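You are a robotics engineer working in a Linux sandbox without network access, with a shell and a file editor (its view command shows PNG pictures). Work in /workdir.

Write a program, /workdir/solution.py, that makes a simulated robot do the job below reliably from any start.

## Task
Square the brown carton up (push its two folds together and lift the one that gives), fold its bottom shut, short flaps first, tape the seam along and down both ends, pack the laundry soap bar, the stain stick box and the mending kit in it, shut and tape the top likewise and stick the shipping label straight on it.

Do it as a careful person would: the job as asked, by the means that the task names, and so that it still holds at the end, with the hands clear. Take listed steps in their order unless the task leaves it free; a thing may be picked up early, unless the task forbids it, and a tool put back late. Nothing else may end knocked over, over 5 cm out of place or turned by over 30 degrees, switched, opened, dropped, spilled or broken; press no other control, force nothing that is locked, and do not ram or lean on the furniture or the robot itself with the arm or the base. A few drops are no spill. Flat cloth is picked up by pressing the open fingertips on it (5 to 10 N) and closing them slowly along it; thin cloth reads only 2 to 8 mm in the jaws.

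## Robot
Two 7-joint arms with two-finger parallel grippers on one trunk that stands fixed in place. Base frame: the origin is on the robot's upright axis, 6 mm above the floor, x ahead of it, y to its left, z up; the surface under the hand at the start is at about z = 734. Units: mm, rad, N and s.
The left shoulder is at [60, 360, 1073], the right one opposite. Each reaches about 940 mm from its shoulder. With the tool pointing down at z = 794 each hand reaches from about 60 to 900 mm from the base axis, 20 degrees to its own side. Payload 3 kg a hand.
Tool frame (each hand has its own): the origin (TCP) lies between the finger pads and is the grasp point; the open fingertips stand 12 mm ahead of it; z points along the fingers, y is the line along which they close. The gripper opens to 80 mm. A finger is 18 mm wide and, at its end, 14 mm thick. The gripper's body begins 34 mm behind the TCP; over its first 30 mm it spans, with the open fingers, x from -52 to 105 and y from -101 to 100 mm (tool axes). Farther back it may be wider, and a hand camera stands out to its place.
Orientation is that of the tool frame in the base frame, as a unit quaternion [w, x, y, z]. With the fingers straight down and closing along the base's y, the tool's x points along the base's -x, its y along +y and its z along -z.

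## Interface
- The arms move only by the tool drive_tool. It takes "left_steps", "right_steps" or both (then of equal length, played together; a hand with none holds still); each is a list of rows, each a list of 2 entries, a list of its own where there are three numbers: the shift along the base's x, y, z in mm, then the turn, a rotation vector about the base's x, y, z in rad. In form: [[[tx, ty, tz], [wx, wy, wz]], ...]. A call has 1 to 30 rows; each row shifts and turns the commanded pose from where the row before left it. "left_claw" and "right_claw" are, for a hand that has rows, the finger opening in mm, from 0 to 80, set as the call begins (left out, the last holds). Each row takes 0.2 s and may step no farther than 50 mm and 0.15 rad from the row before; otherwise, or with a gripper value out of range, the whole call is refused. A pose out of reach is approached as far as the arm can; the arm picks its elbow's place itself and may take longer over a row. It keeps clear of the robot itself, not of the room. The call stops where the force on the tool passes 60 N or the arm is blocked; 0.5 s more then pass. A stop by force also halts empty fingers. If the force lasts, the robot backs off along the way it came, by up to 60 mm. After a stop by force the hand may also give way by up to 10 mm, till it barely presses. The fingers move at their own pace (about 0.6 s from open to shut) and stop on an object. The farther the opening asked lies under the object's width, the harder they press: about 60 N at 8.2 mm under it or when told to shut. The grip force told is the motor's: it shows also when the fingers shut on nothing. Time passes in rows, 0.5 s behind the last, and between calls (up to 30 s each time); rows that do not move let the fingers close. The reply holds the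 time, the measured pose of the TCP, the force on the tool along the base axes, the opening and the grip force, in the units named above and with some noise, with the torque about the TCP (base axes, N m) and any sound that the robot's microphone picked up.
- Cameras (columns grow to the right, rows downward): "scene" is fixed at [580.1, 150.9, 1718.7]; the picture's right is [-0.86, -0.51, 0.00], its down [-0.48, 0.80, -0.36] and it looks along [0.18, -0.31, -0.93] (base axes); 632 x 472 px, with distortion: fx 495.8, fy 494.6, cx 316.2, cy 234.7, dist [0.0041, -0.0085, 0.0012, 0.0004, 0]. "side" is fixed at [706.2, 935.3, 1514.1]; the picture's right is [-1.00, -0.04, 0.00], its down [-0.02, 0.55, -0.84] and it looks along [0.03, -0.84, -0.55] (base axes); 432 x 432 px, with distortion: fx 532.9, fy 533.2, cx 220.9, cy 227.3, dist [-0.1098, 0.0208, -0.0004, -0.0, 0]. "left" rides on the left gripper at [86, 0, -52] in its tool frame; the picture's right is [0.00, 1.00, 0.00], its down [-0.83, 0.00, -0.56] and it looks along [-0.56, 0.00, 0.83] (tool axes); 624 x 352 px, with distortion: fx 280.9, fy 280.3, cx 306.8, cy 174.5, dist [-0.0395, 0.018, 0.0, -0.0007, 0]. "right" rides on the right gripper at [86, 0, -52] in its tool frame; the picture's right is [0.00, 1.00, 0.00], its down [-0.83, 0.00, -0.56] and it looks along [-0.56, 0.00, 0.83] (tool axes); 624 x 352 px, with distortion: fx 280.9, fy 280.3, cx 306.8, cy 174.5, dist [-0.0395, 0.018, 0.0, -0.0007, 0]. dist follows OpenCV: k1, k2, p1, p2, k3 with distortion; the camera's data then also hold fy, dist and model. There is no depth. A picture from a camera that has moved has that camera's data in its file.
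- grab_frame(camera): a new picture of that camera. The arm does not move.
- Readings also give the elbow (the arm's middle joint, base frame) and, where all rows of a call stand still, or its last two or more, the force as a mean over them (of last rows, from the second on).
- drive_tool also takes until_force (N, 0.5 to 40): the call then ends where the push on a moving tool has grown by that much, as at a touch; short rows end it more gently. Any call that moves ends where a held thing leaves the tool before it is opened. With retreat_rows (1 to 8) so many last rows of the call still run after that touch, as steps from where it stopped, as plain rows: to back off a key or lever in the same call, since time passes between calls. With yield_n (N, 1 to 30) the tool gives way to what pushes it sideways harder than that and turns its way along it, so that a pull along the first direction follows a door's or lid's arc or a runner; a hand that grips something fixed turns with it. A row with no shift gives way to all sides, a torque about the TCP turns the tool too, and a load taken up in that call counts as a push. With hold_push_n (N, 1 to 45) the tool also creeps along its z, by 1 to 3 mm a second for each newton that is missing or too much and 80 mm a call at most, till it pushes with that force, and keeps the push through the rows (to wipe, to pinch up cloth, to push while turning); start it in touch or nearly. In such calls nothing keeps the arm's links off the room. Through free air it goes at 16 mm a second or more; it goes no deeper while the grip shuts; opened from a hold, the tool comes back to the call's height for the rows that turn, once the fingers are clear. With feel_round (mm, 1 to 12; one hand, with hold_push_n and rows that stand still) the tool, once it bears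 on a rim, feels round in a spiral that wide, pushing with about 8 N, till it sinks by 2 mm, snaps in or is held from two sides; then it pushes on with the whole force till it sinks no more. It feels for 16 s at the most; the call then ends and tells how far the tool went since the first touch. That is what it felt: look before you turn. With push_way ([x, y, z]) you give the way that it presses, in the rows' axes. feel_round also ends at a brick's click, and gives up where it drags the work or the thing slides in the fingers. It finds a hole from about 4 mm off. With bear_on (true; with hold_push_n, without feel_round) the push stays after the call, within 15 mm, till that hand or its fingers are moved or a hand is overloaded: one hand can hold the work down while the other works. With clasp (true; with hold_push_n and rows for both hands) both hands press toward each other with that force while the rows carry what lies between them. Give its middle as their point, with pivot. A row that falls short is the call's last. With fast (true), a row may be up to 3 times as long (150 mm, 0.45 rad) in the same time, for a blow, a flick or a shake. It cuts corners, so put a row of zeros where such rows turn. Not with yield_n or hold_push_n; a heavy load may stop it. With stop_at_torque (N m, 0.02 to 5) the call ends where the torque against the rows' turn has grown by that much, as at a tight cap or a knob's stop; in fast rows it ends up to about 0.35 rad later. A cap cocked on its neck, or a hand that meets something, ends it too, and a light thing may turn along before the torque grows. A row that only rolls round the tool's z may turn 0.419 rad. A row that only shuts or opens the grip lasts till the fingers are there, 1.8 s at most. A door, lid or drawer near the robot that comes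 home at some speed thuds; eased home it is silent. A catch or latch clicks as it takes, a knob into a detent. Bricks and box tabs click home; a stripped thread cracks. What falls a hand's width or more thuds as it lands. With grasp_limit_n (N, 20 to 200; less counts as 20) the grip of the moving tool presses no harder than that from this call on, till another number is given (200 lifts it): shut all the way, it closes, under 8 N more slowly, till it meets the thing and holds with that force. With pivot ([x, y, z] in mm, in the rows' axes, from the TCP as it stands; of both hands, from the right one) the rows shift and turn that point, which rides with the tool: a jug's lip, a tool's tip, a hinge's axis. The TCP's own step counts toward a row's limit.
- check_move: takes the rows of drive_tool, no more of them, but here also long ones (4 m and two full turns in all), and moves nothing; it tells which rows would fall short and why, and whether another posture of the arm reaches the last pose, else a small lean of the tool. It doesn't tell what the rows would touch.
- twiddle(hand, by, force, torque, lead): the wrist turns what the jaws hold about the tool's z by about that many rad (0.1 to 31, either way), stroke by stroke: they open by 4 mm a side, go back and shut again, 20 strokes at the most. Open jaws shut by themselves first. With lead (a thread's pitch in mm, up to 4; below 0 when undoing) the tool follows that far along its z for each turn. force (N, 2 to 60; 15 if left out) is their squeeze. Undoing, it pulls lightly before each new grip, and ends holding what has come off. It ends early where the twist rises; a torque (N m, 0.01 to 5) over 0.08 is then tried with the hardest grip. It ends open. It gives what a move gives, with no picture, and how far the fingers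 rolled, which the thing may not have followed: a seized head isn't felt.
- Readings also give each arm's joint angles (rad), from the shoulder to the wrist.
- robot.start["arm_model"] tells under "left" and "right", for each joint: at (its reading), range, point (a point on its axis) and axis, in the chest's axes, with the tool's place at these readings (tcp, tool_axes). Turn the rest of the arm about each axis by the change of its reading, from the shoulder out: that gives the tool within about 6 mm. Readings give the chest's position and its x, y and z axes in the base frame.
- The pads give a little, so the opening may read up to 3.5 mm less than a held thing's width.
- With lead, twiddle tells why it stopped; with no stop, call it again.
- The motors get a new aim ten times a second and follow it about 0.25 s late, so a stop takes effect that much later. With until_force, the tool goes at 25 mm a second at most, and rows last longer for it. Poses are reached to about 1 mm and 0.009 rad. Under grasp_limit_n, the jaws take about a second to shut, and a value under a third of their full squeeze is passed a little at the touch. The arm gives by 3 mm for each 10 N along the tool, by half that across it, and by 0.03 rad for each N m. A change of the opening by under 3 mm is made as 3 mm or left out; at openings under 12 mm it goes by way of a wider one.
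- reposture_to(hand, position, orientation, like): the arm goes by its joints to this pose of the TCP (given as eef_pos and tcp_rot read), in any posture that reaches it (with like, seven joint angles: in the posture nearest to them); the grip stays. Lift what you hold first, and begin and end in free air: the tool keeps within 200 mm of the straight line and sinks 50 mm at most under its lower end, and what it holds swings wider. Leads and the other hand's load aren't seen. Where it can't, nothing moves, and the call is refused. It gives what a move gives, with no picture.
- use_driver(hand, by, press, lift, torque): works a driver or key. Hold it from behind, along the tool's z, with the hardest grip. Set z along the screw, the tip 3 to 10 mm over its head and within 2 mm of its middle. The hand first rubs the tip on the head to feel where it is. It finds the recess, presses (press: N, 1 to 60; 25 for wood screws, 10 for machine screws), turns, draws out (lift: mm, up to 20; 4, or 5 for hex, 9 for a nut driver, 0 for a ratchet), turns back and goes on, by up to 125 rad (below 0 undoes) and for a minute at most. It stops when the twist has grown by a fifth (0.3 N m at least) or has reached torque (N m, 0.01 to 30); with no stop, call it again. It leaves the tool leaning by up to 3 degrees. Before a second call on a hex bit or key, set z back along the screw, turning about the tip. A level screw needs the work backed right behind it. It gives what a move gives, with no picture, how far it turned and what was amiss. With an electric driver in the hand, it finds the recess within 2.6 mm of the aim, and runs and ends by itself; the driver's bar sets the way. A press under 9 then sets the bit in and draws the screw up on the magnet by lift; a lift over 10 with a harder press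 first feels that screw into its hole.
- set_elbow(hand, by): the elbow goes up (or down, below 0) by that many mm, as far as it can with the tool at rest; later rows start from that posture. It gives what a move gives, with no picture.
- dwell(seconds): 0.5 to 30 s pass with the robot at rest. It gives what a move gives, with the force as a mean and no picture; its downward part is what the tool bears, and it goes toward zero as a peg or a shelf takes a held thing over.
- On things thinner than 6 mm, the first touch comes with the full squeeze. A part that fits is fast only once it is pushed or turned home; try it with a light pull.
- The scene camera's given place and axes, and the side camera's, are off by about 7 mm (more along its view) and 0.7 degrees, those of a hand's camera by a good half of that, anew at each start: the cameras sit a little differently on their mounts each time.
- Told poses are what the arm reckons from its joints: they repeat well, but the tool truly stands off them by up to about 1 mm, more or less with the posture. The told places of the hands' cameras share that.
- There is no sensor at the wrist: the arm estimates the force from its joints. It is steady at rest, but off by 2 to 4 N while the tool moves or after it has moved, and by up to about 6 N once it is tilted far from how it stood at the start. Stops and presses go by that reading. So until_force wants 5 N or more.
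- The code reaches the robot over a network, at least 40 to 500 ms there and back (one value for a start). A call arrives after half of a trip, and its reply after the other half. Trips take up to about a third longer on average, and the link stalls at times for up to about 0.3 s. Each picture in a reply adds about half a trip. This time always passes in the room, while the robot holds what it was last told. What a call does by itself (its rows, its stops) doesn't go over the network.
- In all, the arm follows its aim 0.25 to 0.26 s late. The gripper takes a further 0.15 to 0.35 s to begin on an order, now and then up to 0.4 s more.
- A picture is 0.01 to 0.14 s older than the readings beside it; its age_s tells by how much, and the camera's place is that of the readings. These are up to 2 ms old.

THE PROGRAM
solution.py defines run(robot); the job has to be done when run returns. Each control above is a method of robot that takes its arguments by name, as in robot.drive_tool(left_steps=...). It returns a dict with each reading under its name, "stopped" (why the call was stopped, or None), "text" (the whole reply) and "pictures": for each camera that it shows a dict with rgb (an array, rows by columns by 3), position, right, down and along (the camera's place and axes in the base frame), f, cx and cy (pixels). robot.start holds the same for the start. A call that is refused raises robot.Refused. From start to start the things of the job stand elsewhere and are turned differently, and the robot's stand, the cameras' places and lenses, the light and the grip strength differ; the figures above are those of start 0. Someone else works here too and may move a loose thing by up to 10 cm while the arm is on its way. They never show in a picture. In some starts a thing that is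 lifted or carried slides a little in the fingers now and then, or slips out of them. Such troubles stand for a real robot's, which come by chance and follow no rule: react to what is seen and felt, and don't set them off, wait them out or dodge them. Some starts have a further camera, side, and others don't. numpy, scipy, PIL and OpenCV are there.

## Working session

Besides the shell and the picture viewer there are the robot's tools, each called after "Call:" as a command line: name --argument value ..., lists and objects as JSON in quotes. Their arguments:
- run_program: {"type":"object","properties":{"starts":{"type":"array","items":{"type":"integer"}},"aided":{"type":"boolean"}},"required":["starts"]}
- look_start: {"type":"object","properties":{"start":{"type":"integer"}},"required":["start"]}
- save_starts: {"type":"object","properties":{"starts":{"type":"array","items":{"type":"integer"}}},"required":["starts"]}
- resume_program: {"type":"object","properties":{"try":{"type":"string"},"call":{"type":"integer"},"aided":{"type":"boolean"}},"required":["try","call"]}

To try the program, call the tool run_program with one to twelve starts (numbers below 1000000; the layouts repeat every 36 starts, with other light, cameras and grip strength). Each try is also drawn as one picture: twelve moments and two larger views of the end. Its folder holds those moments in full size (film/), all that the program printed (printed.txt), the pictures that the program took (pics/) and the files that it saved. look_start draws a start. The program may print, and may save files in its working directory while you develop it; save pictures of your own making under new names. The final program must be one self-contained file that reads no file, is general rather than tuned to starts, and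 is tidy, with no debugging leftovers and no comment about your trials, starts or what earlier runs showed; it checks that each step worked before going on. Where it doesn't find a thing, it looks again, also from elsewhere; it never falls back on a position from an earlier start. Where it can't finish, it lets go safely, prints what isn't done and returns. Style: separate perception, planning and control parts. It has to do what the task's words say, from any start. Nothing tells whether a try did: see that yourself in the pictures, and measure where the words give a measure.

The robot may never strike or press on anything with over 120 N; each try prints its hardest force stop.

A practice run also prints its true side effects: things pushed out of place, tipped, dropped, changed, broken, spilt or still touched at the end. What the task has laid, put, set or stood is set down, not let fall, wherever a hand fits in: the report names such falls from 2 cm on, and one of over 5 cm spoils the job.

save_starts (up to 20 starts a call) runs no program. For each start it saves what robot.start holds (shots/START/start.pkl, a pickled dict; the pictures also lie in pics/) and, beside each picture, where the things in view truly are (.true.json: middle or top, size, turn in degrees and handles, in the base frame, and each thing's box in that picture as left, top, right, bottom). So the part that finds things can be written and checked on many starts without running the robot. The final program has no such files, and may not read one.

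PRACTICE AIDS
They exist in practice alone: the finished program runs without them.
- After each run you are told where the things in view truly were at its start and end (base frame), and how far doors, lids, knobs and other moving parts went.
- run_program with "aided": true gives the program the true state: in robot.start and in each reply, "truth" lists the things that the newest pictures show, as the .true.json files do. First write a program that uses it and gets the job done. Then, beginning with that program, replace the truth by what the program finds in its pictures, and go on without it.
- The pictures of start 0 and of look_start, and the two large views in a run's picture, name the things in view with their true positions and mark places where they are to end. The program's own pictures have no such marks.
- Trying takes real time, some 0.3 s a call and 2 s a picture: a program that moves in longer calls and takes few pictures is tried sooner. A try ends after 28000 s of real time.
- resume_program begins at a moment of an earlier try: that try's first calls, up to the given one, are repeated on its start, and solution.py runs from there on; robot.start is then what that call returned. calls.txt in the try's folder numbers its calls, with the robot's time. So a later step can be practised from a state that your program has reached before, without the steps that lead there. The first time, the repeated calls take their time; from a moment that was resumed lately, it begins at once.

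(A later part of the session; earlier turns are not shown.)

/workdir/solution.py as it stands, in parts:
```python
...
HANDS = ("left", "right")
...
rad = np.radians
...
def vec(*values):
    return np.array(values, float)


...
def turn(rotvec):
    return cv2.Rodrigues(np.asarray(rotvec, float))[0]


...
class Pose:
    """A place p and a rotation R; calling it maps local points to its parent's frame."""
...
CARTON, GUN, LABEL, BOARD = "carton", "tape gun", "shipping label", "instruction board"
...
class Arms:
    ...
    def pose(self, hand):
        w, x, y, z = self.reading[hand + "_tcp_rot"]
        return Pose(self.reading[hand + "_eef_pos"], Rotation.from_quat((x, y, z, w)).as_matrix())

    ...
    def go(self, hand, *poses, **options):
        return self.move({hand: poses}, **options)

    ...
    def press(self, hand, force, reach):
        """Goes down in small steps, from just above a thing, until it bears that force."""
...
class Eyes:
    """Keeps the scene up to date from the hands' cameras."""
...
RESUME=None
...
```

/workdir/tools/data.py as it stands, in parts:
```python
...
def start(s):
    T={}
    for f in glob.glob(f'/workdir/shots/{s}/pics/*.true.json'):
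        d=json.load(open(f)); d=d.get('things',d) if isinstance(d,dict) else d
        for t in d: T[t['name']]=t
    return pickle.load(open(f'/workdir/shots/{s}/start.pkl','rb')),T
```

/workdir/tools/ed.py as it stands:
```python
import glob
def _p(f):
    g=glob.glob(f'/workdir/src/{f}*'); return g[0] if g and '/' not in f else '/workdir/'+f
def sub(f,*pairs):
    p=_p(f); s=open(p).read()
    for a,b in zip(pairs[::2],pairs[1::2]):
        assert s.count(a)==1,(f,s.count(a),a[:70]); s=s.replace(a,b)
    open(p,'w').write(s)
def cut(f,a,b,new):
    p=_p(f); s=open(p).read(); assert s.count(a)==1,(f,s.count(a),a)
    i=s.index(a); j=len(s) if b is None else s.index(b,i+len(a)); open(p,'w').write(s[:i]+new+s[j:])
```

Call:
run_program --starts '[2061,2053]' --aided true

```text
start 2061: the program crashed; ended at 0 s after 0 calls; force stops 0; side effects: none; picture: runs/119_start2061/film.png
truly, at the start (base frame, mm): brown carton middle [779.0, -243.0, 745.0], turned -98.0 degrees; laundry soap bar middle [642.0, -47.0, 760.0], turned 124.0 degrees; brown carton inside top [735.0, -237.0, 831.0], turned -98.0 degrees; stain stick box middle [631.0, 48.0, 761.0], turned -7.0 degrees; mending kit middle [745.0, -23.0, 757.0], turned -82.0 degrees; shipping label middle [837.0, 18.0, 818.0], turned -95.0 degrees; brown carton back bottom flap middle [662.0, -398.0, 755.0], turned to 0.0 degrees (shut 90.0, open 0.0); brown carton right bottom flap middle [660.0, -433.0, 748.0], turned to -0.0 degrees (shut 90.0, open 0.0); brown carton back wall middle [754.0, -411.0, 755.0], turned to 178.0 degrees (shut 90.0, open 0.0); brown carton front bottom flap middle [686.0, -230.0, 745.0], turned to 0.0 degrees (shut 90.0, open 0.0); brown carton right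 wall middle [749.0, -446.0, 748.0], turned to 2.0 degrees (shut 90.0, open 0.0); brown carton left bottom flap middle [695.0, -196.0, 752.0], turned to 0.0 degrees (shut 90.0, open 0.0); label feeder middle [863.0, 16.0, 780.0], turned -95.0 degrees; brown carton left wall middle [784.0, -208.0, 752.0], turned to 2.0 degrees (shut 90.0, open 0.0); brown carton back top flap middle [847.0, -425.0, 755.0], turned to 0.0 degrees (shut 90.0, open 0.0); brown carton right top flap middle [838.0, -459.0, 748.0], turned to -0.0 degrees (shut 90.0, open 0.0)
truly, at the end (base frame, mm): brown carton middle [779.0, -243.0, 745.0], turned -98.0 degrees; laundry soap bar middle [642.0, -47.0, 760.0], turned 124.0 degrees; brown carton inside top [735.0, -237.0, 831.0], turned -98.0 degrees; stain stick box middle [631.0, 48.0, 761.0], turned -7.0 degrees; mending kit middle [745.0, -23.0, 757.0], turned -82.0 degrees; shipping label middle [837.0, 18.0, 818.0], turned -95.0 degrees; brown carton back bottom flap middle [662.0, -398.0, 755.0], turned to 0.0 degrees (shut 90.0, open 0.0); brown carton right bottom flap middle [660.0, -433.0, 748.0], turned to -0.0 degrees (shut 90.0, open 0.0); brown carton back wall middle [754.0, -411.0, 755.0], turned to 178.0 degrees (shut 90.0, open 0.0); brown carton front bottom flap middle [686.0, -230.0, 745.0], turned to 0.0 degrees (shut 90.0, open 0.0); brown carton right wall middle [749.0, -446.0, 748.0], turned to 2.0 degrees (shut 90.0, open 0.0); brown carton left bottom flap middle [695.0, -196.0, 752.0], turned to 0.0 degrees (shut 90.0, open 0.0); label feeder middle [863.0, 16.0, 780.0], turned -95.0 degrees; brown carton left wall middle [784.0, -208.0, 752.0], turned to 2.0 degrees (shut 90.0, open 0.0); brown carton back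 top flap middle [847.0, -425.0, 755.0], turned to 0.0 degrees (shut 90.0, open 0.0); brown carton right top flap middle [838.0, -459.0, 748.0], turned to -0.0 degrees (shut 90.0, open 0.0)
truly, parts that move: brown carton back bottom flap turns from 90 (shut) to 0 (open) degrees: 0 at the start, 0 to 0 on the way, 0 at the end; brown carton right bottom flap turns from 90 (shut) to 0 (open) degrees: -0 at the start, -0 to -0 on the way, -0 at the end; brown carton back wall turns from 90 (shut) to 0 (open) degrees: 178 at the start, 178 to 178 on the way, 178 at the end; brown carton front bottom flap turns from 90 (shut) to 0 (open) degrees: 0 at the start, 0 to 0 on the way, 0 at the end; brown carton right wall turns from 90 (shut) to 0 (open) degrees: 2 at the start, 2 to 2 on the way, 2 at the end; brown carton left bottom flap turns from 90 (shut) to 0 (open) degrees: 0 at the start, 0 to 0 on the way, 0 at the end; brown carton left wall turns from 90 (shut) to 0 (open) degrees: 2 at the start, 2 to 2 on the way, 2 at the end; brown carton back top flap turns from 90 (shut) to 0 (open) degrees: 0 at the start, 0 to 0 on the way, 0 at the end
Traceback (most recent call last):
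  File "solution.py", line 2812, in <module>
    del EVIDENCE["feeder"]["white"]
        ~~~~~~~~~~~~~~~~~~^^^^^^^^^
TypeError: 'tuple' object does not support item deletion

start 2053: the program crashed; ended at 0 s after 0 calls; force stops 0; side effects: none; picture: runs/119_start2053/film.png
truly, at the start (base frame, mm): brown carton middle [583.0, 7.0, 751.0], turned -93.0 degrees; laundry soap bar middle [420.0, 140.0, 766.0], turned -88.0 degrees; brown carton inside top [539.0, 9.0, 838.0], turned -93.0 degrees; stain stick box middle [450.0, 238.0, 767.0], turned 16.0 degrees; mending kit middle [571.0, 213.0, 763.0], turned -86.0 degrees; shipping label middle [675.0, 251.0, 824.0], turned -109.0 degrees; brown carton back bottom flap middle [481.0, -158.0, 761.0], turned to 0.0 degrees (shut 90.0, open 0.0); brown carton front bottom flap middle [490.0, 12.0, 751.0], turned to 0.0 degrees (shut 90.0, open 0.0); brown carton left bottom flap middle [495.0, 47.0, 758.0], turned to 0.0 degrees (shut 90.0, open 0.0); brown carton back wall middle [575.0, -163.0, 761.0], turned to 178.0 degrees (shut 90.0, open 0.0); brown carton right bottom flap middle [483.0, -193.0, 754.0], turned to -0.0 degrees (shut 90.0, open 0.0); brown carton left wall middle [585.0, 42.0, 758.0], turned to 2.0 degrees (shut 90.0, open 0.0); brown carton right wall middle [573.0, -198.0, 754.0], turned to 2.0 degrees (shut 90.0, open 0.0); brown carton back top flap middle [668.0, -168.0, 761.0], turned to 0.0 degrees (shut 90.0, open 0.0); brown carton front top flap middle [677.0, 2.0, 751.0], turned to 0.0 degrees (shut 90.0, open 0.0); brown carton left top flap middle [675.0, 37.0, 758.0], turned to 0.0 degrees (shut 90.0, open 0.0)
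truly, at the end (base frame, mm): brown carton middle [583.0, 7.0, 751.0], turned -93.0 degrees; laundry soap bar middle [420.0, 140.0, 766.0], turned -88.0 degrees; brown carton inside top [539.0, 9.0, 838.0], turned -93.0 degrees; stain stick box middle [450.0, 238.0, 767.0], turned 16.0 degrees; mending kit middle [571.0, 213.0, 763.0], turned -86.0 degrees; shipping label middle [675.0, 251.0, 824.0], turned -109.0 degrees; brown carton back bottom flap middle [481.0, -158.0, 761.0], turned to 0.0 degrees (shut 90.0, open 0.0); brown carton front bottom flap middle [490.0, 12.0, 751.0], turned to 0.0 degrees (shut 90.0, open 0.0); brown carton left bottom flap middle [495.0, 47.0, 758.0], turned to 0.0 degrees (shut 90.0, open 0.0); brown carton back wall middle [575.0, -163.0, 761.0], turned to 178.0 degrees (shut 90.0, open 0.0); brown carton right bottom flap middle [483.0, -193.0, 754.0], turned to -0.0 degrees (shut 90.0, open 0.0); brown carton left wall middle [585.0, 42.0, 758.0], turned to 2.0 degrees (shut 90.0, open 0.0); brown carton right wall middle [573.0, -198.0, 754.0], turned to 2.0 degrees (shut 90.0, open 0.0); brown carton back top flap middle [668.0, -168.0, 761.0], turned to 0.0 degrees (shut 90.0, open 0.0); brown carton front top flap middle [677.0, 2.0, 751.0], turned to 0.0 degrees (shut 90.0, open 0.0); brown carton left top flap middle [675.0, 37.0, 758.0], turned to 0.0 degrees (shut 90.0, open 0.0)
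truly, parts that move: brown carton back bottom flap turns from 90 (shut) to 0 (open) degrees: 0 at the start, 0 to 0 on the way, 0 at the end; brown carton front bottom flap turns from 90 (shut) to 0 (open) degrees: 0 at the start, 0 to 0 on the way, 0 at the end; brown carton left bottom flap turns from 90 (shut) to 0 (open) degrees: 0 at the start, 0 to 0 on the way, 0 at the end; brown carton back wall turns from 90 (shut) to 0 (open) degrees: 178 at the start, 178 to 178 on the way, 178 at the end; brown carton right bottom flap turns from 90 (shut) to 0 (open) degrees: -0 at the start, -0 to -0 on the way, -0 at the end; brown carton left wall turns from 90 (shut) to 0 (open) degrees: 2 at the start, 2 to 2 on the way, 2 at the end; brown carton right wall turns from 90 (shut) to 0 (open) degrees: 2 at the start, 2 to 2 on the way, 2 at the end; brown carton back top flap turns from 90 (shut) to 0 (open) degrees: 0 at the start, 0 to 0 on the way, 0 at the end
Traceback (most recent call last):
  File "solution.py", line 2812, in <module>
    del EVIDENCE["feeder"]["white"]
        ~~~~~~~~~~~~~~~~~~^^^^^^^^^
TypeError: 'tuple' object does not support item deletion
```

```bash
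cd /workdir && echo 'del EVIDENCE["feeder"][1]["white"]
' > /tmp/old.py && ./build extra=/tmp/old.py && python3 -c "import runpy; runpy.run_path('solution.py')" && echo ok
```

```text
ok
```

Call:
run_program --starts '[2061,2053]' --aided true

```text
start 2061: the program ran to its end; ended at 1800 s after 720 calls; force stops 0; side effects: none; picture: runs/120_start2061/film.png
truly, at the start (base frame, mm): brown carton middle [779.0, -243.0, 745.0], turned -98.0 degrees; laundry soap bar middle [642.0, -47.0, 760.0], turned 124.0 degrees; brown carton inside top [735.0, -237.0, 831.0], turned -98.0 degrees; stain stick box middle [631.0, 48.0, 761.0], turned -7.0 degrees; mending kit middle [745.0, -23.0, 757.0], turned -82.0 degrees; shipping label middle [837.0, 18.0, 818.0], turned -95.0 degrees; brown carton back bottom flap middle [662.0, -398.0, 755.0], turned to 0.0 degrees (shut 90.0, open 0.0); brown carton right bottom flap middle [660.0, -433.0, 748.0], turned to -0.0 degrees (shut 90.0, open 0.0); brown carton back wall middle [754.0, -411.0, 755.0], turned to 178.0 degrees (shut 90.0, open 0.0); brown carton front bottom flap middle [686.0, -230.0, 745.0], turned to 0.0 degrees (shut 90.0, open 0.0); brown carton right wall middle [749.0, -446.0, 748.0], turned to 2.0 degrees (shut 90.0, open 0.0); brown carton left bottom flap middle [695.0, -196.0, 752.0], turned to 0.0 degrees (shut 90.0, open 0.0); label feeder middle [863.0, 16.0, 780.0], turned -95.0 degrees; brown carton left wall middle [784.0, -208.0, 752.0], turned to 2.0 degrees (shut 90.0, open 0.0); brown carton back top flap middle [847.0, -425.0, 755.0], turned to 0.0 degrees (shut 90.0, open 0.0); brown carton right top flap middle [838.0, -459.0, 748.0], turned to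 -0.0 degrees (shut 90.0, open 0.0)
truly, at the end (base frame, mm): brown carton middle [732.0, -47.0, 795.0], turned -15.0 degrees; laundry soap bar middle [687.0, -141.0, 766.0], turned 76.0 degrees; brown carton inside top [709.0, -131.0, 751.0], turned -15.0 degrees; stain stick box middle [729.0, -168.0, 767.0], turned 76.0 degrees; mending kit middle [696.0, -168.0, 798.0], turned 77.0 degrees; shipping label middle [718.0, -89.0, 849.0], turned -104.0 degrees
truly, parts that move: brown carton back bottom flap turns from 90 (shut) to 0 (open) degrees: 0 at the start, 0 to 90.3 on the way, 90 at the end; brown carton right bottom flap turns from 90 (shut) to 0 (open) degrees: -0 at the start, -0 to 152.8 on the way, 89.7 at the end; brown carton back wall turns from 90 (shut) to 0 (open) degrees: 178 at the start, 45 to 178 on the way, 92.2 at the end; brown carton front bottom flap turns from 90 (shut) to 0 (open) degrees: 0 at the start, 0 to 90.4 on the way, 90 at the end; brown carton right wall turns from 90 (shut) to 0 (open) degrees: 2 at the start, 2 to 135 on the way, 87.8 at the end; brown carton left bottom flap turns from 90 (shut) to 0 (open) degrees: 0 at the start, 0 to 152.3 on the way, 89.7 at the end; brown carton left wall turns from 90 (shut) to 0 (open) degrees: 2 at the start, 2 to 135 on the way, 87.8 at the end; brown carton back top flap turns from 90 (shut) to 0 (open) degrees: 0 at the start, -0.4 to 90.4 on the way, 90.2 at the end
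ALL DONE sim 1800s real 1959s

start 2053: the program ran to its end; ended at 1458 s after 603 calls; force stops 1, the hardest at 60 N; side effects: none; picture: runs/120_start2053/film.png
truly, at the start (base frame, mm): brown carton middle [583.0, 7.0, 751.0], turned -93.0 degrees; laundry soap bar middle [420.0, 140.0, 766.0], turned -88.0 degrees; brown carton inside top [539.0, 9.0, 838.0], turned -93.0 degrees; stain stick box middle [450.0, 238.0, 767.0], turned 16.0 degrees; mending kit middle [571.0, 213.0, 763.0], turned -86.0 degrees; shipping label middle [675.0, 251.0, 824.0], turned -109.0 degrees; brown carton back bottom flap middle [481.0, -158.0, 761.0], turned to 0.0 degrees (shut 90.0, open 0.0); brown carton front bottom flap middle [490.0, 12.0, 751.0], turned to 0.0 degrees (shut 90.0, open 0.0); brown carton left bottom flap middle [495.0, 47.0, 758.0], turned to 0.0 degrees (shut 90.0, open 0.0); brown carton back wall middle [575.0, -163.0, 761.0], turned to 178.0 degrees (shut 90.0, open 0.0); brown carton right bottom flap middle [483.0, -193.0, 754.0], turned to -0.0 degrees (shut 90.0, open 0.0); brown carton left wall middle [585.0, 42.0, 758.0], turned to 2.0 degrees (shut 90.0, open 0.0); brown carton right wall middle [573.0, -198.0, 754.0], turned to 2.0 degrees (shut 90.0, open 0.0); brown carton back top flap middle [668.0, -168.0, 761.0], turned to 0.0 degrees (shut 90.0, open 0.0); brown carton front top flap middle [677.0, 2.0, 751.0], turned to 0.0 degrees (shut 90.0, open 0.0); brown carton left top flap middle [675.0, 37.0, 758.0], turned to 0.0 degrees (shut 90.0, open 0.0)
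truly, at the end (base frame, mm): brown carton middle [629.0, 141.0, 802.0], turned 0.0 degrees; laundry soap bar middle [649.0, 66.0, 772.0], turned -91.0 degrees; brown carton inside top [629.0, 54.0, 757.0], turned 0.0 degrees; stain stick box middle [603.0, 82.0, 773.0], turned -91.0 degrees; mending kit middle [632.0, 89.0, 804.0], turned -92.0 degrees; shipping label middle [623.0, 102.0, 854.0], turned -89.0 degrees
truly, parts that move: brown carton back bottom flap turns from 90 (shut) to 0 (open) degrees: 0 at the start, 0 to 90.3 on the way, 90 at the end; brown carton front bottom flap turns from 90 (shut) to 0 (open) degrees: 0 at the start, -0.1 to 90.3 on the way, 90 at the end; brown carton left bottom flap turns from 90 (shut) to 0 (open) degrees: 0 at the start, 0 to 152 on the way, 89.7 at the end; brown carton back wall turns from 90 (shut) to 0 (open) degrees: 178 at the start, 45 to 178 on the way, 88 at the end; brown carton right bottom flap turns from 90 (shut) to 0 (open) degrees: -0 at the start, -0.1 to 150.9 on the way, 89.7 at the end; brown carton left wall turns from 90 (shut) to 0 (open) degrees: 2 at the start, 2 to 135 on the way, 92 at the end; brown carton right wall turns from 90 (shut) to 0 (open) degrees: 2 at the start, 2 to 135 on the way, 92 at the end; brown carton back top flap turns from 90 (shut) to 0 (open) degrees: 0 at the start, 0 to 90.3 on the way, 90.2 at the end
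ALL DONE sim 1458s real 1623s
```

```bash
cd /workdir && grep -n '!!\|STOP\|stopped' runs/120_start2053/log.txt | cut -c1-220 | head -20; echo; grep -n '!!\|reach' runs/120_start2061/log.txt | cut -c1-220 | head -20; cat lg
```

```text
23:[16] 28s _touch_table<survey  |l 465,407,761 F0,-1,0 g13.6 q-0.1,0.4,-0.0,2.7,0.1,0.1,-0.2 stopped in row 7 (left hand): the force on the tool changed by as much as was asked; the commanded pose now lies on the row's 
798:[43] 90s drag<make_room  |l 588,-82,775 F0,1,2 g49.9 q0.4,0.9,0.3,1.6,-0.4,0.7,0.9 stopped in row 5 (left hand): the force on the tool passed its limit at 60 N (the readings are from after the stop); the commanded po
799:  !! Stopped stopped in row 5 (left hand): the force on the tool passed its limit at 60 N (the readings

1503:  !! Slipped stopped in row 3 (right hand): the held thing left the tool; the commanded pose is now the
1763:  !! Slipped stopped in row 28 (right hand): the held thing left the tool; the commanded pose is now th
#!/bin/bash
# lg [run] [from-regex] [to-regex] : compact log
r=${1:-$(./last)}; [ -d "$r" ] || r=$(ls -d runs/$1* | head -1)
sed -n "/${2:-STEP}/,/${3:-^ZZZ}/p" $r/log.txt | sed -E 's/ g(79\.[89]|80\.[01])//g; s/<[a-z_]+ +\|/ |/' | { [ -n "$Q" ] && cat || sed -E 's/ q[-0-9.,]+//g'; } | { [ -n "$G" ] && cat || sed -E 's/ (soap|stick|kit|label|feede|tape):[^ ]*//g'; } | cut -c1-${W:-170} | grep -v "^  File\|^    [ ~^]*$\|^AIM\|^Traceback\|^    [a-z]" | head -${N:-60}
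```

```bash
cd /workdir && sed -n '785,815p' runs/120_start2053/log.txt | cut -c1-260; grep -n "def drag" -A32 src/40_job.py; grep -n "def make_room" -A50 src/40_job.py; N=40 ./lg 120_start2061 "STEP 11" | grep -n "take_label\|seek" | cut -c1-150 | head -40
```

```text
 [ 136.5   124.    -22.25    3.  ]
 [ 136.5   124.      0.      3.  ]
 [ 136.5   124.     22.25    3.  ]
 [ 136.5   124.     44.5     3.  ]
 [ 136.5   124.     66.75    3.  ]
 [ 136.5   124.     89.      3.  ]]) (left (580.8,3.9,177.0 579.8,-16.1,177.0 607.7,-17.5,177.0 634.0,-18.9,-3.0 651.7,-19.8,-3.0 652.7,0.2,-3.0) 30 []) (right (564.6,-307.7,177.0 565.7,-287.7,177.0 593.6,-289.1,177.0 619.9,-290.5,-3.0 637.6,-291.4,-3.0 636.5,
[36] 79s _cross<travel  |l 578,-51,826 F0,1,-1 g49.9 q0.3,0.7,0.4,1.7,-0.4,0.8,0.8 |r 381,-600,1080 F-1,2,0 g80.0 q-0.2,-0.5,-0.4,2.5,-0.2,1.1,-0.5
[37] 80s travel<drag  |l 579,-51,826 F0,0,1 g49.9 q0.3,0.7,0.4,1.8,-0.4,0.7,0.8 |r 381,-600,1080 F-0,2,-0 g80.0 q-0.2,-0.5,-0.4,2.5,-0.2,1.1,-0.5
[38] 83s drag<make_room  |l 580,-53,778 F-0,-0,0 g49.9 q0.4,0.8,0.3,1.7,-0.4,0.7,0.9
[39] 85s press<drag  |l 580,-53,775 F-1,0,2 g49.9 q0.4,0.8,0.3,1.7,-0.4,0.7,0.8
[40] 86s press<drag  |l 580,-53,774 F-3,3,10 g49.6 q0.4,0.8,0.3,1.7,-0.4,0.7,0.8
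[41] 88s press<drag  |l 580,-53,774 F-4,4,12 g49.6 q0.4,0.8,0.3,1.7,-0.4,0.7,0.8
[42] 89s press<drag  |l 580,-53,774 F-5,5,14 g49.6 q0.4,0.8,0.3,1.7,-0.4,0.7,0.8
[43] 90s drag<make_room  |l 588,-82,775 F0,1,2 g49.9 q0.4,0.9,0.3,1.6,-0.4,0.7,0.9 stopped in row 5 (left hand): the force on the tool passed its limit at 60 N (the readings are from after the stop); the commanded pose is now the mea
  !! Stopped stopped in row 5 (left hand): the force on the tool passed its limit at 60 N (the readings
[44] 92s drag<make_room  |l 588,-82,844 F1,-0,-2 g49.9 q0.4,0.7,0.4,1.6,-0.3,0.8,0.8
[45] 95s _cross<travel  |l 519,137,1012 F0,-2,-1 g80.0 q0.0,0.0,0.4,2.1,0.1,1.1,0.4
[46] 96s travel<look  |l 520,136,1012 F0,-2,-1 g80.0 q0.0,0.0,0.4,2.1,0.1,1.1,0.4
[47] snap<look PIC left carto:584,6,751/-93 soap:420,140,766/-88 stick:450,238,767/16 kit:571,213,763/-86 label:675,251,824/-109 feede:700,243,787/-109 bw=178 lw=2
[48] 100s _cross<travel  |l 380,460,1080 F1,-1,-1 g80.0 q-0.2,-0.7,-0.1,2.7,-0.0,1.1,-0.3 |r 499,-262,1011 F-0,-0,-0 g80.0 q0.1,-0.1,0.1,2.3,0.0,1.1,0.2
[49] 101s travel<look  |l 381,459,1080 F1,-1,-1 g80.0 q-0.2,-0.7,-0.1,2.7,-0.0,1.1,-0.3 |r 498,-262,1012 F0,0,-0 g80.0 q0.1,-0.1,0.1,2.3,0.1,1.1,0.2
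[50] snap<look PIC right carto:584,6,751/-93 soap:420,140,766/-88 stick:450,238,767/16 kit:571,213,763/-86 label:675,251,824/-109 tape:647,-493,778/0 bw=178 lw=2 rw=2
     track carton -> 583.8,6.3,-3.0 
     track stain stick box -> 448.7,237.5,15.7 
     track laundry soap bar -> 420.1,140.4,92.8 
     track mending kit -> 571.1,213.4,94.2 
     making_room -> (() ((None (587.7,-109.0,-3.0 596.1,-139.5,-3.0) 80 [[-131.5  -200.     10.      3.  ]
 [-131.5  -176.47   10.      3.  ]
 [-131.5  -152.94   10.      3.  ]
 [-131.5  -129.41   10.      3.  ]
 [-131.5  -105.88   10.      3.  ]
48:    def drag(self, name, plan):
49-        """Pushes or draws a thing to the place that the plan has chosen."""
50-        (goal, force), (stroke,) = needed(plan, f"shift the {name}")
51-        arms, hand, start = self.arms, stroke.hand, stroke.poses[0]
52-        arms.travel(stroke, above=50)
53-        with contextlib.suppress(Stopped):
54-            landed = arms.go(hand, start + 3 * Z, step=5, rest=2, until_force=8)
55-            if arms.press(hand, force, 16) if force else not landed:
56-                arms.go(hand, stroke.poses[-1] + (arms.aim[hand].p - start.p), step=10, twist=.06)
57-                self.scene.poses[name] = goal
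58-        arms.shift([hand], 70 * Z, step=20)
59-
60-    def lay_flat(self, name):
61-        """Lays a thing that has fallen on its usual face again."""
62-        for _ in range(10):
63-            upright = self.scene.poses[name].R[2, 2]
64-            if upright > .5:
65-                return
66-            if name != GUN:
67-                stroke, = needed(self.planner.toppling(name), f"push the {name} over").strokes
68-                self.arms.travel(stroke, above=70)
69-                self.arms.go(stroke.hand, *stroke.poses, stroke.poses[-1] + 70 * Z, step=12)
70-            elif upright > -.5 and (plan := self.planner.gun_righting()):
71-                self.right_gun(plan)
72-            elif upright < -.5 and (plan := self.planner.gun_flipping()):
73-                self.flip_gun(plan)
74-            else:
75-                self.drag(GUN, self.planner.dragging_gun())
76-            self.eyes.seek(name)
77-        raise Failure(f"the {name} could not be laid flat")
78-
79-    def make_room(self):
80-        """Shifts the flat carton, and what else is in the way, till the hands fit beside its folds."""
79:    def make_room(self):
80-        """Shifts the flat carton, and what else is in the way, till the hands fit beside its folds."""
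81-        by_edges = False
82-        for _ in range(14):
83-            if plan := self.planner.squaring([0 * X]):
84-                return plan
85-            in_the_way, strokes, moves = self.planner.making_room(by_edges)
86-            for name in in_the_way:
87-                if name == GUN:
88-                    self.move_gun(needed(self.planner.gun_aside(strokes), "lay the tape gun aside").option)
89-                else:
90-                    self.drag(name, self.planner.dragging_aside(name, strokes))
91-                    self.eyes.seek(name)
92-            start = self.carton.p
93-            for move in [] if in_the_way else moves:
94-                self.drag(CARTON, move)
95-            goal = self.carton.p
96-            self.look_over_flat_carton()
97-            by_edges |= not in_the_way and np.linalg.norm(self.carton.p - goal) > .6 * np.linalg.norm(start - goal)
98-        raise Failure("no room could be made beside the carton's folds")
99-
100-    def look_over_flat_carton(self):
101-        views = [view for hand, y in zip(HANDS, (130, -270))
102-                 for view in self.eyes.look(self.carton(0, y, 0), {hand: (0, -25 * SIDE[hand])}, 66, 360)]
103-        self.eyes.update(views, CARTON, GUN, *GOODS)
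104-
105-    # Squaring
106-
107-    def square_up(self):
108-        for _ in range(5):
109-            plan = self.make_room()
110-            self.arms.travel(*plan.strokes[1:3], above=110)
111-            if not self.eyes.update([self.eyes.snap(hand) for hand in HANDS], CARTON, GUN, *GOODS):
112-                self.open_out(*plan.option[1:])
113-                return self.set_creases(plan.option[1])
114-        raise Failure("the things round the carton do not stay put")
115-
116-    def open_out(self, x, slide):
117-        """Pushes the folds together and lifts the right one till the walls stand upright."""
118-        def folds(angles, off=0.):
119-            return both(self.carton, lambda hand, angle: raising(x, angle, slide, off)[hand], angles)
120-
121-        self.arms.move({hand: [way[0] + 12 * Z] for hand, way in folds([2], 16).items()}, step=12)
122-        self.arms.move(folds([2], 16), step=4)
123-        self.arms.move(folds([2]), step=3)
124-        angles = np.linspace(4, 80, 30)
125-        for _ in range(3):
126-            with contextlib.suppress(Stopped):
127-                self.arms.move(folds(angles))
128-                return self.scene.set_carton(self.carton @ Pose(-Y * slide), Planner.TUBE)
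129-            angles = angles[[pose.p[2] > self.arms.pose("right").p[2] - 6 for pose in folds(angles)["right"]]]
13:[675] 1691s take_label |l 790,32,832 F0,2,1 g23.8
15:[677] 1702s take_label |l 769,34,920 F1,1,-2 g0.5/8.0
```

```bash
cd /workdir && cat dev/hooks.py | head -120 | cut -c1-220; sed -n 1495,1530p runs/120_start2061/log.txt | grep -v '^ \[' | cut -c1-170
```

```text
# ======== DEV ONLY ========
import re, builtins, pickle, sys, time, traceback, base64, zlib
np.set_printoptions(legacy="1.25",precision=2, suppress=True, linewidth=170)
_L=open('log.txt','w')
def print(*a,**k): builtins.print(*a,file=_L,flush=True)
def fm(v,n=0): return ','.join(f'{x:.{n}f}' for x in v)
def ps(p): return 'None' if p is None else f'{p.p[0]:.1f},{p.p[1]:.1f},{np.degrees(p.yaw):.1f}'
def _where():
    f=sys._getframe(2); names=[]
    while f and f.f_code.co_name!='run':
        if f.f_code.co_name not in ('move','go','shift','<lambda>','<listcomp>','call','wrapped'): names.append(f.f_code.co_name)
        f=f.f_back
    return '<'.join(names[:2])
def _truth(T):
    o=[]; a={}
    for t in T:
        n=t['name']
        if 'now' in t and n.startswith('brown'): a[''.join(w[0] for w in n.split()[2:4])]=t['now']
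        elif not n.startswith('brown carton '): o.append(f"{n.split()[:2][-1][:5]}:{fm(t['centre'])}/{t['yaw']:.0f}"+(f"/t{t['tilt']:.0f}" if t.get('tilt',0)>2 else ''))
    return ' '.join(o)+' '+' '.join(f'{k}={a[k]:.0f}' for k in sorted(a,key=lambda k:k[1:]+k[0]) if abs(a[k])>1.5)
class Spy:
    def __init__(s,robot,n): s.r=robot; s.n=n; s.start=robot.start; s.Refused=robot.Refused; s.job=None; s.t=0
    def __getattr__(s,name):
        def call(**k):
            w=_where()
            try: rep=getattr(s.r,name)(**k)
            except s.Refused as e: s.n+=1; print(f'[{s.n}] {w} {name} REFUSED',str(e)[:200]); raise
            s.n+=1
            if name=='grab_frame':
                p=rep['pictures'][k['camera']]; T=rep.get('truth') or []; T=T.get('things',T) if isinstance(T,dict) else T
                cv2.imwrite(f'v{s.n:03d}.png',p['rgb'][:,:,::-1]); h=k['camera']
                pickle.dump(dict({a:b for a,b in p.items() if a!='rgb'},truth=T,hand=h,where=w,gap=s.job.arms.gap(h) if h in HANDS else 0,state=_state(s.job)),open(f'v{s.n:03d}.pkl','wb'))
                print(f'[{s.n}] {w} PIC {h}',_truth(T)); return rep
            hs=[h for h in HANDS if h+'_steps' in k or k.get('hand')==h] or HANDS; s.t=rep['time']
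            extra=[l for l in rep['text'].split('\n') if l and not l.startswith(('left_','right_','time','chest','stops so','hardest')) and 'joints allow' not in l]
            print(f"[{s.n}] {rep['time']:.0f}s {w}",name[:6] if name!='drive_tool' else '',*[f"|{h[0]} {fm(rep[h+'_eef_pos'])} F{fm(rep[h+'_force'])} g{rep[h+'_finger_gap']:.1f}"+(f"/{rep[h+'_grasp_force']:.1f}" if rep[h
            if globals().get('WATCH') and re.search(WATCH,w):
                T=s.r.grab_frame(camera='scene').get('truth') or []; s.n+=1; print('      T',_truth(T.get('things',T) if isinstance(T,dict) else T))
            return rep
        return call
def _state(job):
    P=lambda p: None if p is None else (p.p.tolist(),p.R.tolist())
    sc=job.scene
    return dict(table=float(sc.table),top=None if sc.top is None else sc.top.tolist(),poses={n:P(p) for n,p in sc.poses.items()},shape=[[list(map(float,v)) for v in b] for b in sc.shapes[CARTON]],
                mounts={h:m.tolist() for h,m in job.eyes.mounts.items()},chroma={h:np.mean(m,0).tolist() for h,m in job.eyes.chromas.items() if m},aim={h:P(p) for h,p in job.arms.aim.items()},home=P(job.gun_home),packer=
def _restore(job,d):
    P=lambda p: None if p is None else Pose(p[0],np.array(p[1]))
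    sc=job.scene; sc.table=d['table']; sc.top=np.float32(d['top']); sc.poses={n:P(p) for n,p in d['poses'].items()}; sc.shapes[CARTON]=[tuple(map(np.array,b)) for b in d['shape']]
    for h in HANDS: job.eyes.mounts[h][:]=d['mounts'][h]; job.eyes.chromas[h]=[np.array(d['chroma'][h])]*3; job.arms.aim[h]=P(d['aim'][h])
    job.gun_home=P(d['home']); job.packer=d['packer']
def _show(x):
    if isinstance(x,Pose): return ps(x)
    if isinstance(x,Plan): return _show(x.option)
    if isinstance(x,(tuple,list)): return '('+' '.join(map(_show,x[:6]))+')'
    if isinstance(x,float): return f'{x:.2f}'
    return str(x)
def _trace(owner,name):
    f=owner[name] if isinstance(owner,dict) else getattr(owner,name)
    def wrapped(*a,**k):
        t=time.process_time(); r=f(*a,**k); t=time.process_time()-t
        print('    ',name,*[x for x in a if isinstance(x,str)],'->',_show(r),f'{t:.0f}s' if t>2 else ''); return r
    owner.__setitem__(name,wrapped) if isinstance(owner,dict) else setattr(owner,name,wrapped)
for _n in TRACE:
    if _n in globals(): _trace(globals(),_n)
    else:
        for _c in (Planner,Job,Eyes):
            if hasattr(_c,_n): _trace(_c,_n)
def run(robot):
    spy=Spy(robot,RESUME['call'] if RESUME else 0)
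    if RESUME: spy.start=dict(RESUME['start'],**robot.start)
    job=spy.job=Job(spy); steps=job.steps(); first=0; t0=time.time(); msg='ALL DONE'
    if RESUME: _restore(job,RESUME); first=RESUME['step']
    try:
        for k in range(first,min(len(steps),LAST+1)+1):
            pickle.dump(dict(_state(job),call=spy.n,step=k,start={'arm_model':spy.start['arm_model']}),open(f'state{k}.pkl','wb'))
            if k>=len(steps) or k>LAST: break
            print(f'=== STEP {k} {steps[k][0]} call {spy.n} real {time.time()-t0:.0f}s cpu {time.process_time():.0f}s'); steps[k][1]()
        if LAST>=len(steps)-1: job.withdraw()
    except Exception as e:
        msg=f'FAILED step {k} call {spy.n}: {type(e).__name__} {str(e)[:150]}'; print(msg); print(''.join(traceback.format_exc().splitlines(True)[-12:]))
        print('AIM',{h:(job.arms.aim[h].p,job.arms.joints(h)) for h in HANDS})
    builtins.print(msg,f'sim {spy.t:.0f}s real {time.time()-t0:.0f}s')
_init=Failure.__init__
def _finit(self,*a): _init(self,*a); print('  !!',type(self).__name__,str(a[0])[:90] if a else '')
Failure.__init__=_finit
_cu=close_up
def close_up(name,pose,view,lifted):
    s,f=_cu(name,pose,view,lifted); d=pose.inverse()@s; print('     close_up',name[:5],'L' if lifted else '',fm(d.p),fm(np.degrees(rotvec(d.R))),f'{f:.2f}'); return s,f
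_nic=seen_in_carton
def seen_in_carton(*a):
    g=_nic(*a); print('     seen_in_carton',a[0][:5],len(g),(g[:,0].min(),g[:,0].max()) if len(g) else ''); return g
def dbg(job,cam='scene'):
    rep=job.arms.robot.grab_frame(camera=cam); T=rep.get('truth') or []; T=T.get('things',T) if isinstance(T,dict) else T
    print('      F',*[f"{h[0]} {fm(job.arms.pose(h).p-job.arms.aim[h].p,1)} F{fm(job.arms.force(h))}" for h in HANDS])
    return {t['name']:t for t in T}
[336] 878s take_good<pack_good  |r 625,52,818 F1,-1,-2 g36.0/4.7 q0.2,1.0,0.5,1.4,-0.3,1.1,-2.2
[337] 880s _cross<travel  |r 625,51,929 F1,-0,-0 g35.3 q0.2,0.8,0.6,1.4,-0.3,1.2,-2.3 stopped in row 3 (right hand): the held thing left the tool; the commanded pose is n
[338] 881s wait<squeeze dwell |l 380,461,1073 F1,1,-0 g79.9 q0.1,-0.7,-0.3,2.7,-0.2,1.2,-0.1 |r 625,52,928 F2,-1,-1 g35.3 q0.2,0.8,0.6,1.4,-0.3,1.2,-2.3
[339] 882s wait<squeeze dwell |l 380,461,1073 F1,1,-1 g79.9 q0.1,-0.7,-0.3,2.7,-0.2,1.2,-0.1 |r 625,52,928 F2,-1,-1 g35.3 q0.2,0.8,0.6,1.4,-0.3,1.2,-2.3
[340] 884s wait<squeeze dwell |l 380,461,1073 F1,1,-1 g79.9 q0.1,-0.7,-0.3,2.7,-0.2,1.2,-0.1 |r 625,52,928 F2,-1,-1 g35.3 q0.2,0.8,0.6,1.4,-0.3,1.2,-2.3
[341] 885s wait<squeeze dwell |l 380,461,1073 F1,1,-1 g79.9 q0.1,-0.7,-0.3,2.7,-0.2,1.2,-0.1 |r 625,52,928 F2,-1,-1 g35.3 q0.2,0.8,0.6,1.4,-0.3,1.2,-2.3
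[342] 886s wait<squeeze dwell |l 380,461,1073 F1,1,-1 g79.9 q0.1,-0.7,-0.3,2.7,-0.2,1.2,-0.1 |r 625,52,928 F2,-1,-1 g35.3 q0.2,0.8,0.6,1.4,-0.3,1.2,-2.3
[343] 888s wait<squeeze dwell |l 380,461,1073 F1,1,-1 g79.9 q0.1,-0.7,-0.3,2.7,-0.2,1.2,-0.1 |r 625,52,928 F2,-1,-1 g35.3 q0.2,0.8,0.6,1.4,-0.3,1.2,-2.3
  !! Slipped stopped in row 3 (right hand): the held thing left the tool; the commanded pose is now the
[344] 889s wait<squeeze dwell |l 380,461,1073 F1,1,-1 g79.9 q0.1,-0.7,-0.3,2.7,-0.2,1.2,-0.1 |r 625,52,928 F2,-1,-1 g35.3 q0.2,0.8,0.6,1.4,-0.3,1.2,-2.3
[345] 890s wait<squeeze dwell |l 380,461,1073 F1,1,-0 g79.9 q0.1,-0.7,-0.3,2.7,-0.2,1.2,-0.1 |r 625,52,928 F2,-1,-1 g35.3 q0.2,0.8,0.6,1.4,-0.3,1.2,-2.3
[346] 892s wait<squeeze dwell |l 380,461,1073 F1,1,-1 g79.9 q0.1,-0.7,-0.3,2.7,-0.2,1.2,-0.1 |r 625,52,928 F2,-1,-1 g35.3 q0.2,0.8,0.6,1.4,-0.3,1.2,-2.3
[347] 893s wait<squeeze dwell |l 380,461,1073 F1,1,-1 g79.9 q0.1,-0.7,-0.3,2.7,-0.2,1.2,-0.1 |r 625,52,928 F2,-1,-1 g35.3 q0.2,0.8,0.6,1.4,-0.3,1.2,-2.3
[348] 894s wait<squeeze dwell |l 380,461,1073 F1,1,-0 g79.9 q0.1,-0.7,-0.3,2.7,-0.2,1.2,-0.1 |r 625,52,928 F2,-1,-1 g35.3 q0.2,0.8,0.6,1.4,-0.3,1.2,-2.3
[349] 896s wait<squeeze dwell |l 380,461,1073 F1,1,-0 g79.9 q0.1,-0.7,-0.3,2.7,-0.2,1.2,-0.1 |r 625,52,928 F2,-1,-1 g35.3 q0.2,0.8,0.6,1.4,-0.3,1.2,-2.3
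[350] 902s _cross<travel  |r 658,-323,1004 F1,0,-2 g79.7 q0.1,0.5,0.0,1.4,0.0,1.7,0.0
[351] 904s travel<look  |r 658,-323,995 F1,-1,1 g79.7 q0.1,0.5,0.0,1.4,0.0,1.6,0.0
[352] snap<look PIC right carto:729,-321,795/-90/t90 soap:574,-20,760/152 stick:629,53,761/-5 kit:745,-23,757/-82 label:837,18,818/-95 bb=90 fb=90 lb=90 bw=92 lw=88 rw=88
     seen_in_carton stain 0 
[353] 908s _cross<travel  |l 591,51,992 F1,2,1 g79.9 q0.4,0.4,0.1,1.7,0.1,1.3,0.5 |r 380,-599,1073 F1,0,-0 g79.7 q-0.3,-0.5,-0.4,2.5,-0.2,1.1,-0.5
[354] 911s travel<look  |l 591,51,992 F1,2,1 g79.9 q0.4,0.4,0.1,1.7,0.1,1.3,0.5 |r 379,-600,1073 F1,-0,0 g79.7 q-0.3,-0.5,-0.4,2.5,-0.2,1.1,-0.5
[355] snap<look PIC left carto:729,-321,795/-90/t90 soap:574,-20,760/152 stick:629,53,761/-5 kit:745,-23,757/-82 label:837,18,818/-95 feede:863,16,780/-95 lb=90 bw=92 lw=
     find_fallen stain stick box -> 628.1,54.8,174.8 
[356] 914s _cross<travel  |l 548,-16,992 F2,2,0 g79.9 q0.6,0.3,0.1,1.9,-0.0,0.9,1.4
[357] 915s travel<look  |l 548,-16,992 F2,1,0 g79.9 q0.6,0.3,0.1,1.9,-0.0,0.9,1.4
[358] snap<look PIC left carto:729,-321,795/-90/t90 soap:574,-20,760/152 stick:629,53,761/-5 kit:745,-23,757/-82 label:837,18,818/-95 feede:863,16,780/-95 bb=90 lb=90 bw=
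[359] 920s _cross<travel  |l 577,150,991 F-0,-0,0 g79.9 q0.3,0.1,0.1,2.1,-0.0,0.9,-0.7
[360] 921s travel<look  |l 577,150,991 F0,0,0 g79.9 q0.3,0.1,0.1,2.1,-0.0,0.9,-0.7
[361] snap<look PIC left carto:729,-321,795/-90/t90 soap:574,-20,760/152 stick:629,53,761/-5 kit:745,-23,757/-82 label:837,18,818/-95 feede:863,16,780/-95 bw=92 lw=88 rw=
     find_fallen stain stick box -> 628.6,53.7,-5.0 
     good_grip right stain stick box -> (0 12 20) 
     good_grip right laundry soap bar -> (0 12 20) 
[362] 929s _cross<travel  |l 380,458,1073 F2,0,-0 g79.9 q-0.1,-0.7,-0.2,2.7,-0.1,1.1,-0.2 |r 579,58,882 F1,-0,0 g79.7 q0.4,0.5,0.3,1.9,-0.8,0.6,-1.8
[363] 931s travel<pack_good  |l 380,458,1073 F2,0,-0 g79.9 q-0.1,-0.7,-0.2,2.7,-0.1,1.1,-0.2 |r 579,58,880 F1,-0,2 g79.7 q0.4,0.5,0.3,1.9,-0.8,0.6,-1.8
[364] snap<pack_good PIC right carto:729,-321,795/-90/t90 soap:574,-20,760/152 stick:629,53,761/-5 kit:745,-23,757/-82 label:837,18,818/-95 feede:863,16,780/-95 bb=90 fb=
     track stain stick box -> 631.3,55.3,-4.7 
```

```bash
cd /workdir && ./py - <<'E'
from ed import *
sub('40_job','''            if arms.press(hand, force, 16) if force else not landed:
                arms.go(hand, stroke.poses[-1] + (arms.aim[hand].p - start.p), step=10, twist=.06)
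                self.scene.poses[name] = goal
''','''            if arms.press(hand, force, 16) if force else not landed:
                way = arms.aim[hand], stroke.poses[-1] + (arms.aim[hand].p - start.p)
                if not arms.go(hand, *way, step=5, twist=.06, until_force=32):
                    self.scene.poses[name] = goal
''')
E
cat > /tmp/x1.py <<'E'
RESUME['call']=627
_seek=Eyes.seek
def seek(self,name):
    Eyes.seek=_seek
    self.arms.aim={h:self.arms.pose(h) for h in HANDS}
    self.scene.poses[CARTON]=self.scene.poses[CARTON]+vec(4,-3,0)
    self.scene.poses[LABEL]=Pose((836,19,self.scene.table),turn(Z*rad(-5)))
Eyes.seek=seek
E
./build from=120_start2061:11 extra=/tmp/x1.py && python3 -c "import runpy; runpy.run_path('solution.py')" && echo ok
```

```text
resume 120_start2061 call 666
ok
```

Call:
resume_program --try "115_start2061" --call 627 --aided true

```text
start 2061: the program ran to its end; ended at 1731 s after 48 calls; force stops 0; side effects: none; picture: runs/121_start2061/film.png
truly, at the start (base frame, mm): brown carton middle [779.0, -243.0, 745.0], turned -98.0 degrees; laundry soap bar middle [642.0, -47.0, 760.0], turned 124.0 degrees; brown carton inside top [735.0, -237.0, 831.0], turned -98.0 degrees; stain stick box middle [631.0, 48.0, 761.0], turned -7.0 degrees; mending kit middle [745.0, -23.0, 757.0], turned -82.0 degrees; shipping label middle [837.0, 18.0, 818.0], turned -95.0 degrees; brown carton back bottom flap middle [662.0, -398.0, 755.0], turned to 0.0 degrees (shut 90.0, open 0.0); brown carton right bottom flap middle [660.0, -433.0, 748.0], turned to -0.0 degrees (shut 90.0, open 0.0); brown carton back wall middle [754.0, -411.0, 755.0], turned to 178.0 degrees (shut 90.0, open 0.0); brown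 carton front bottom flap middle [686.0, -230.0, 745.0], turned to 0.0 degrees (shut 90.0, open 0.0); brown carton right wall middle [749.0, -446.0, 748.0], turned to 2.0 degrees (shut 90.0, open 0.0); brown carton left bottom flap middle [695.0, -196.0, 752.0], turned to 0.0 degrees (shut 90.0, open 0.0); label feeder middle [863.0, 16.0, 780.0], turned -95.0 degrees; brown carton left wall middle [784.0, -208.0, 752.0], turned to 2.0 degrees (shut 90.0, open 0.0); brown carton back top flap middle [847.0, -425.0, 755.0], turned to 0.0 degrees (shut 90.0, open 0.0); brown carton right top flap middle [838.0, -459.0, 748.0], turned to -0.0 degrees (shut 90.0, open 0.0)
truly, at the end (base frame, mm): brown carton middle [737.0, -50.0, 795.0], turned -15.0 degrees; shipping label middle [724.0, -93.0, 850.0], turned -104.0 degrees
truly, parts that move: brown carton back bottom flap turns from 90 (shut) to 0 (open) degrees: 0 at the start, 0 to 90 on the way, 90 at the end; brown carton right bottom flap turns from 90 (shut) to 0 (open) degrees: -0 at the start, -0 to -0 on the way, -0 at the end; brown carton back wall turns from 90 (shut) to 0 (open) degrees: 178 at the start, 92.2 to 178 on the way, 92.2 at the end; brown carton front bottom flap turns from 90 (shut) to 0 (open) degrees: 0 at the start, 0 to 0 on the way, 0 at the end; brown carton right wall turns from 90 (shut) to 0 (open) degrees: 2 at the start, 2 to 87.8 on the way, 87.8 at the end; brown carton left bottom flap turns from 90 (shut) to 0 (open) degrees: 0 at the start, 0 to 89.7 on the way, 89.7 at the end; brown carton left wall turns from 90 (shut) to 0 (open) degrees: 2 at the start, 2 to 87.8 on the way, 87.8 at the end; brown carton back top flap turns from 90 (shut) to 0 (open) degrees: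 0 at the start, 0 to 90.2 on the way, 90.2 at the end
ALL DONE sim 1731s real 182s
```

```bash
cd /workdir && Q=1 W=230 N=24 ./lg
```

```text
=== STEP 11 stick the label on call 627 real 0s cpu 0s
     labelling -> -40 
[628] 1627s _cross |l 740,35,858 F1,1,1 g23.6 q-0.4,1.3,0.9,1.8,-0.5,-0.5,-1.9
[629] 1629s travel |l 740,35,832 F2,2,1 g23.6 q-0.4,1.4,0.9,1.7,-0.5,-0.5,-1.9
[630] 1631s take_label |l 787,31,831 F2,2,-1 g23.6 q-0.4,1.5,0.9,1.5,-0.6,-0.3,-1.9
[631] 1633s jaws |l 789,31,834 F5,2,5 g0.5/14.5 q-0.4,1.5,1.0,1.5,-0.6,-0.3,-1.9
[632] 1638s take_label |l 767,33,920 F1,1,-2 g0.5/14.3 q-0.4,1.2,0.9,1.7,-0.5,-0.3,-1.8
[633] 1641s _cross |r 590,-284,1107 F0,-1,-0 q-0.0,-0.1,0.1,2.1,0.1,1.0,-0.8
[634] 1643s travel |r 590,-284,1106 F2,-0,1 q-0.0,-0.1,0.1,2.1,0.1,1.0,-0.8
[635] snap<look PIC right carto:735,-50,795/-14/t90 bt=90 ft=90 lt=94 rt=90 bw=92 lw=88 rw=88
     fit_standing -> (714.7,-135.8,-14.1 -1.51 []) 
[636] 1647s _cross |l 709,-81,995 F3,2,0 g0.5/15.0 q-0.3,1.0,1.0,1.8,-0.3,-0.2,-1.8 |r 380,-600,1074 F2,0,1 q-0.5,-0.5,-0.2,2.5,-0.1,1.1,-0.6
[637] 1649s travel |l 709,-81,948 F2,1,-0 g0.5/14.5 q-0.2,1.1,1.0,1.8,-0.3,-0.2,-1.9 |r 380,-600,1074 F0,-0,1 q-0.5,-0.5,-0.2,2.5,-0.1,1.1,-0.6
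[638] 1653s _cross |r 747,-147,1084 F-1,-1,-0 q0.1,0.6,0.3,1.2,-0.2,1.4,-1.5
[639] 1654s travel |r 747,-148,1083 F-0,-1,1 q0.1,0.6,0.3,1.2,-0.2,1.4,-1.5
[640] snap<look PIC right carto:735,-50,795/-14/t90 bt=90 ft=90 lt=94 rt=90 bw=92 lw=88 rw=88
     held_label -> 5.4,-0.8,-2.6 
[641] 1661s lay_label |l 690,-77,878 F2,2,2 g0.5/15.3 q-0.1,1.0,0.8,1.7,-0.1,0.1,-1.7
     steadying_beside -> (20 30) 
[642] 1664s _cross |r 697,-213,902 F-0,-1,3 q-0.3,0.5,0.4,2.0,0.5,0.6,-1.6
[643] 1665s travel |r 697,-212,902 F-0,-0,3 q-0.2,0.5,0.4,2.0,0.5,0.6,-1.6
[644] 1668s lay_label |r 697,-212,862 F-4,-0,19 g79.7 q-0.2,0.6,0.4,1.9,0.5,0.5,-1.7
[645] 1670s jaws |l 689,-77,878 F1,2,1 g14.6 q-0.1,1.0,0.8,1.7,-0.1,0.1,-1.7
[646] 1677s lay_label |l 646,-66,887 F1,1,0 g14.6 q-0.2,0.9,0.9,1.9,-0.1,0.0,-1.7
```

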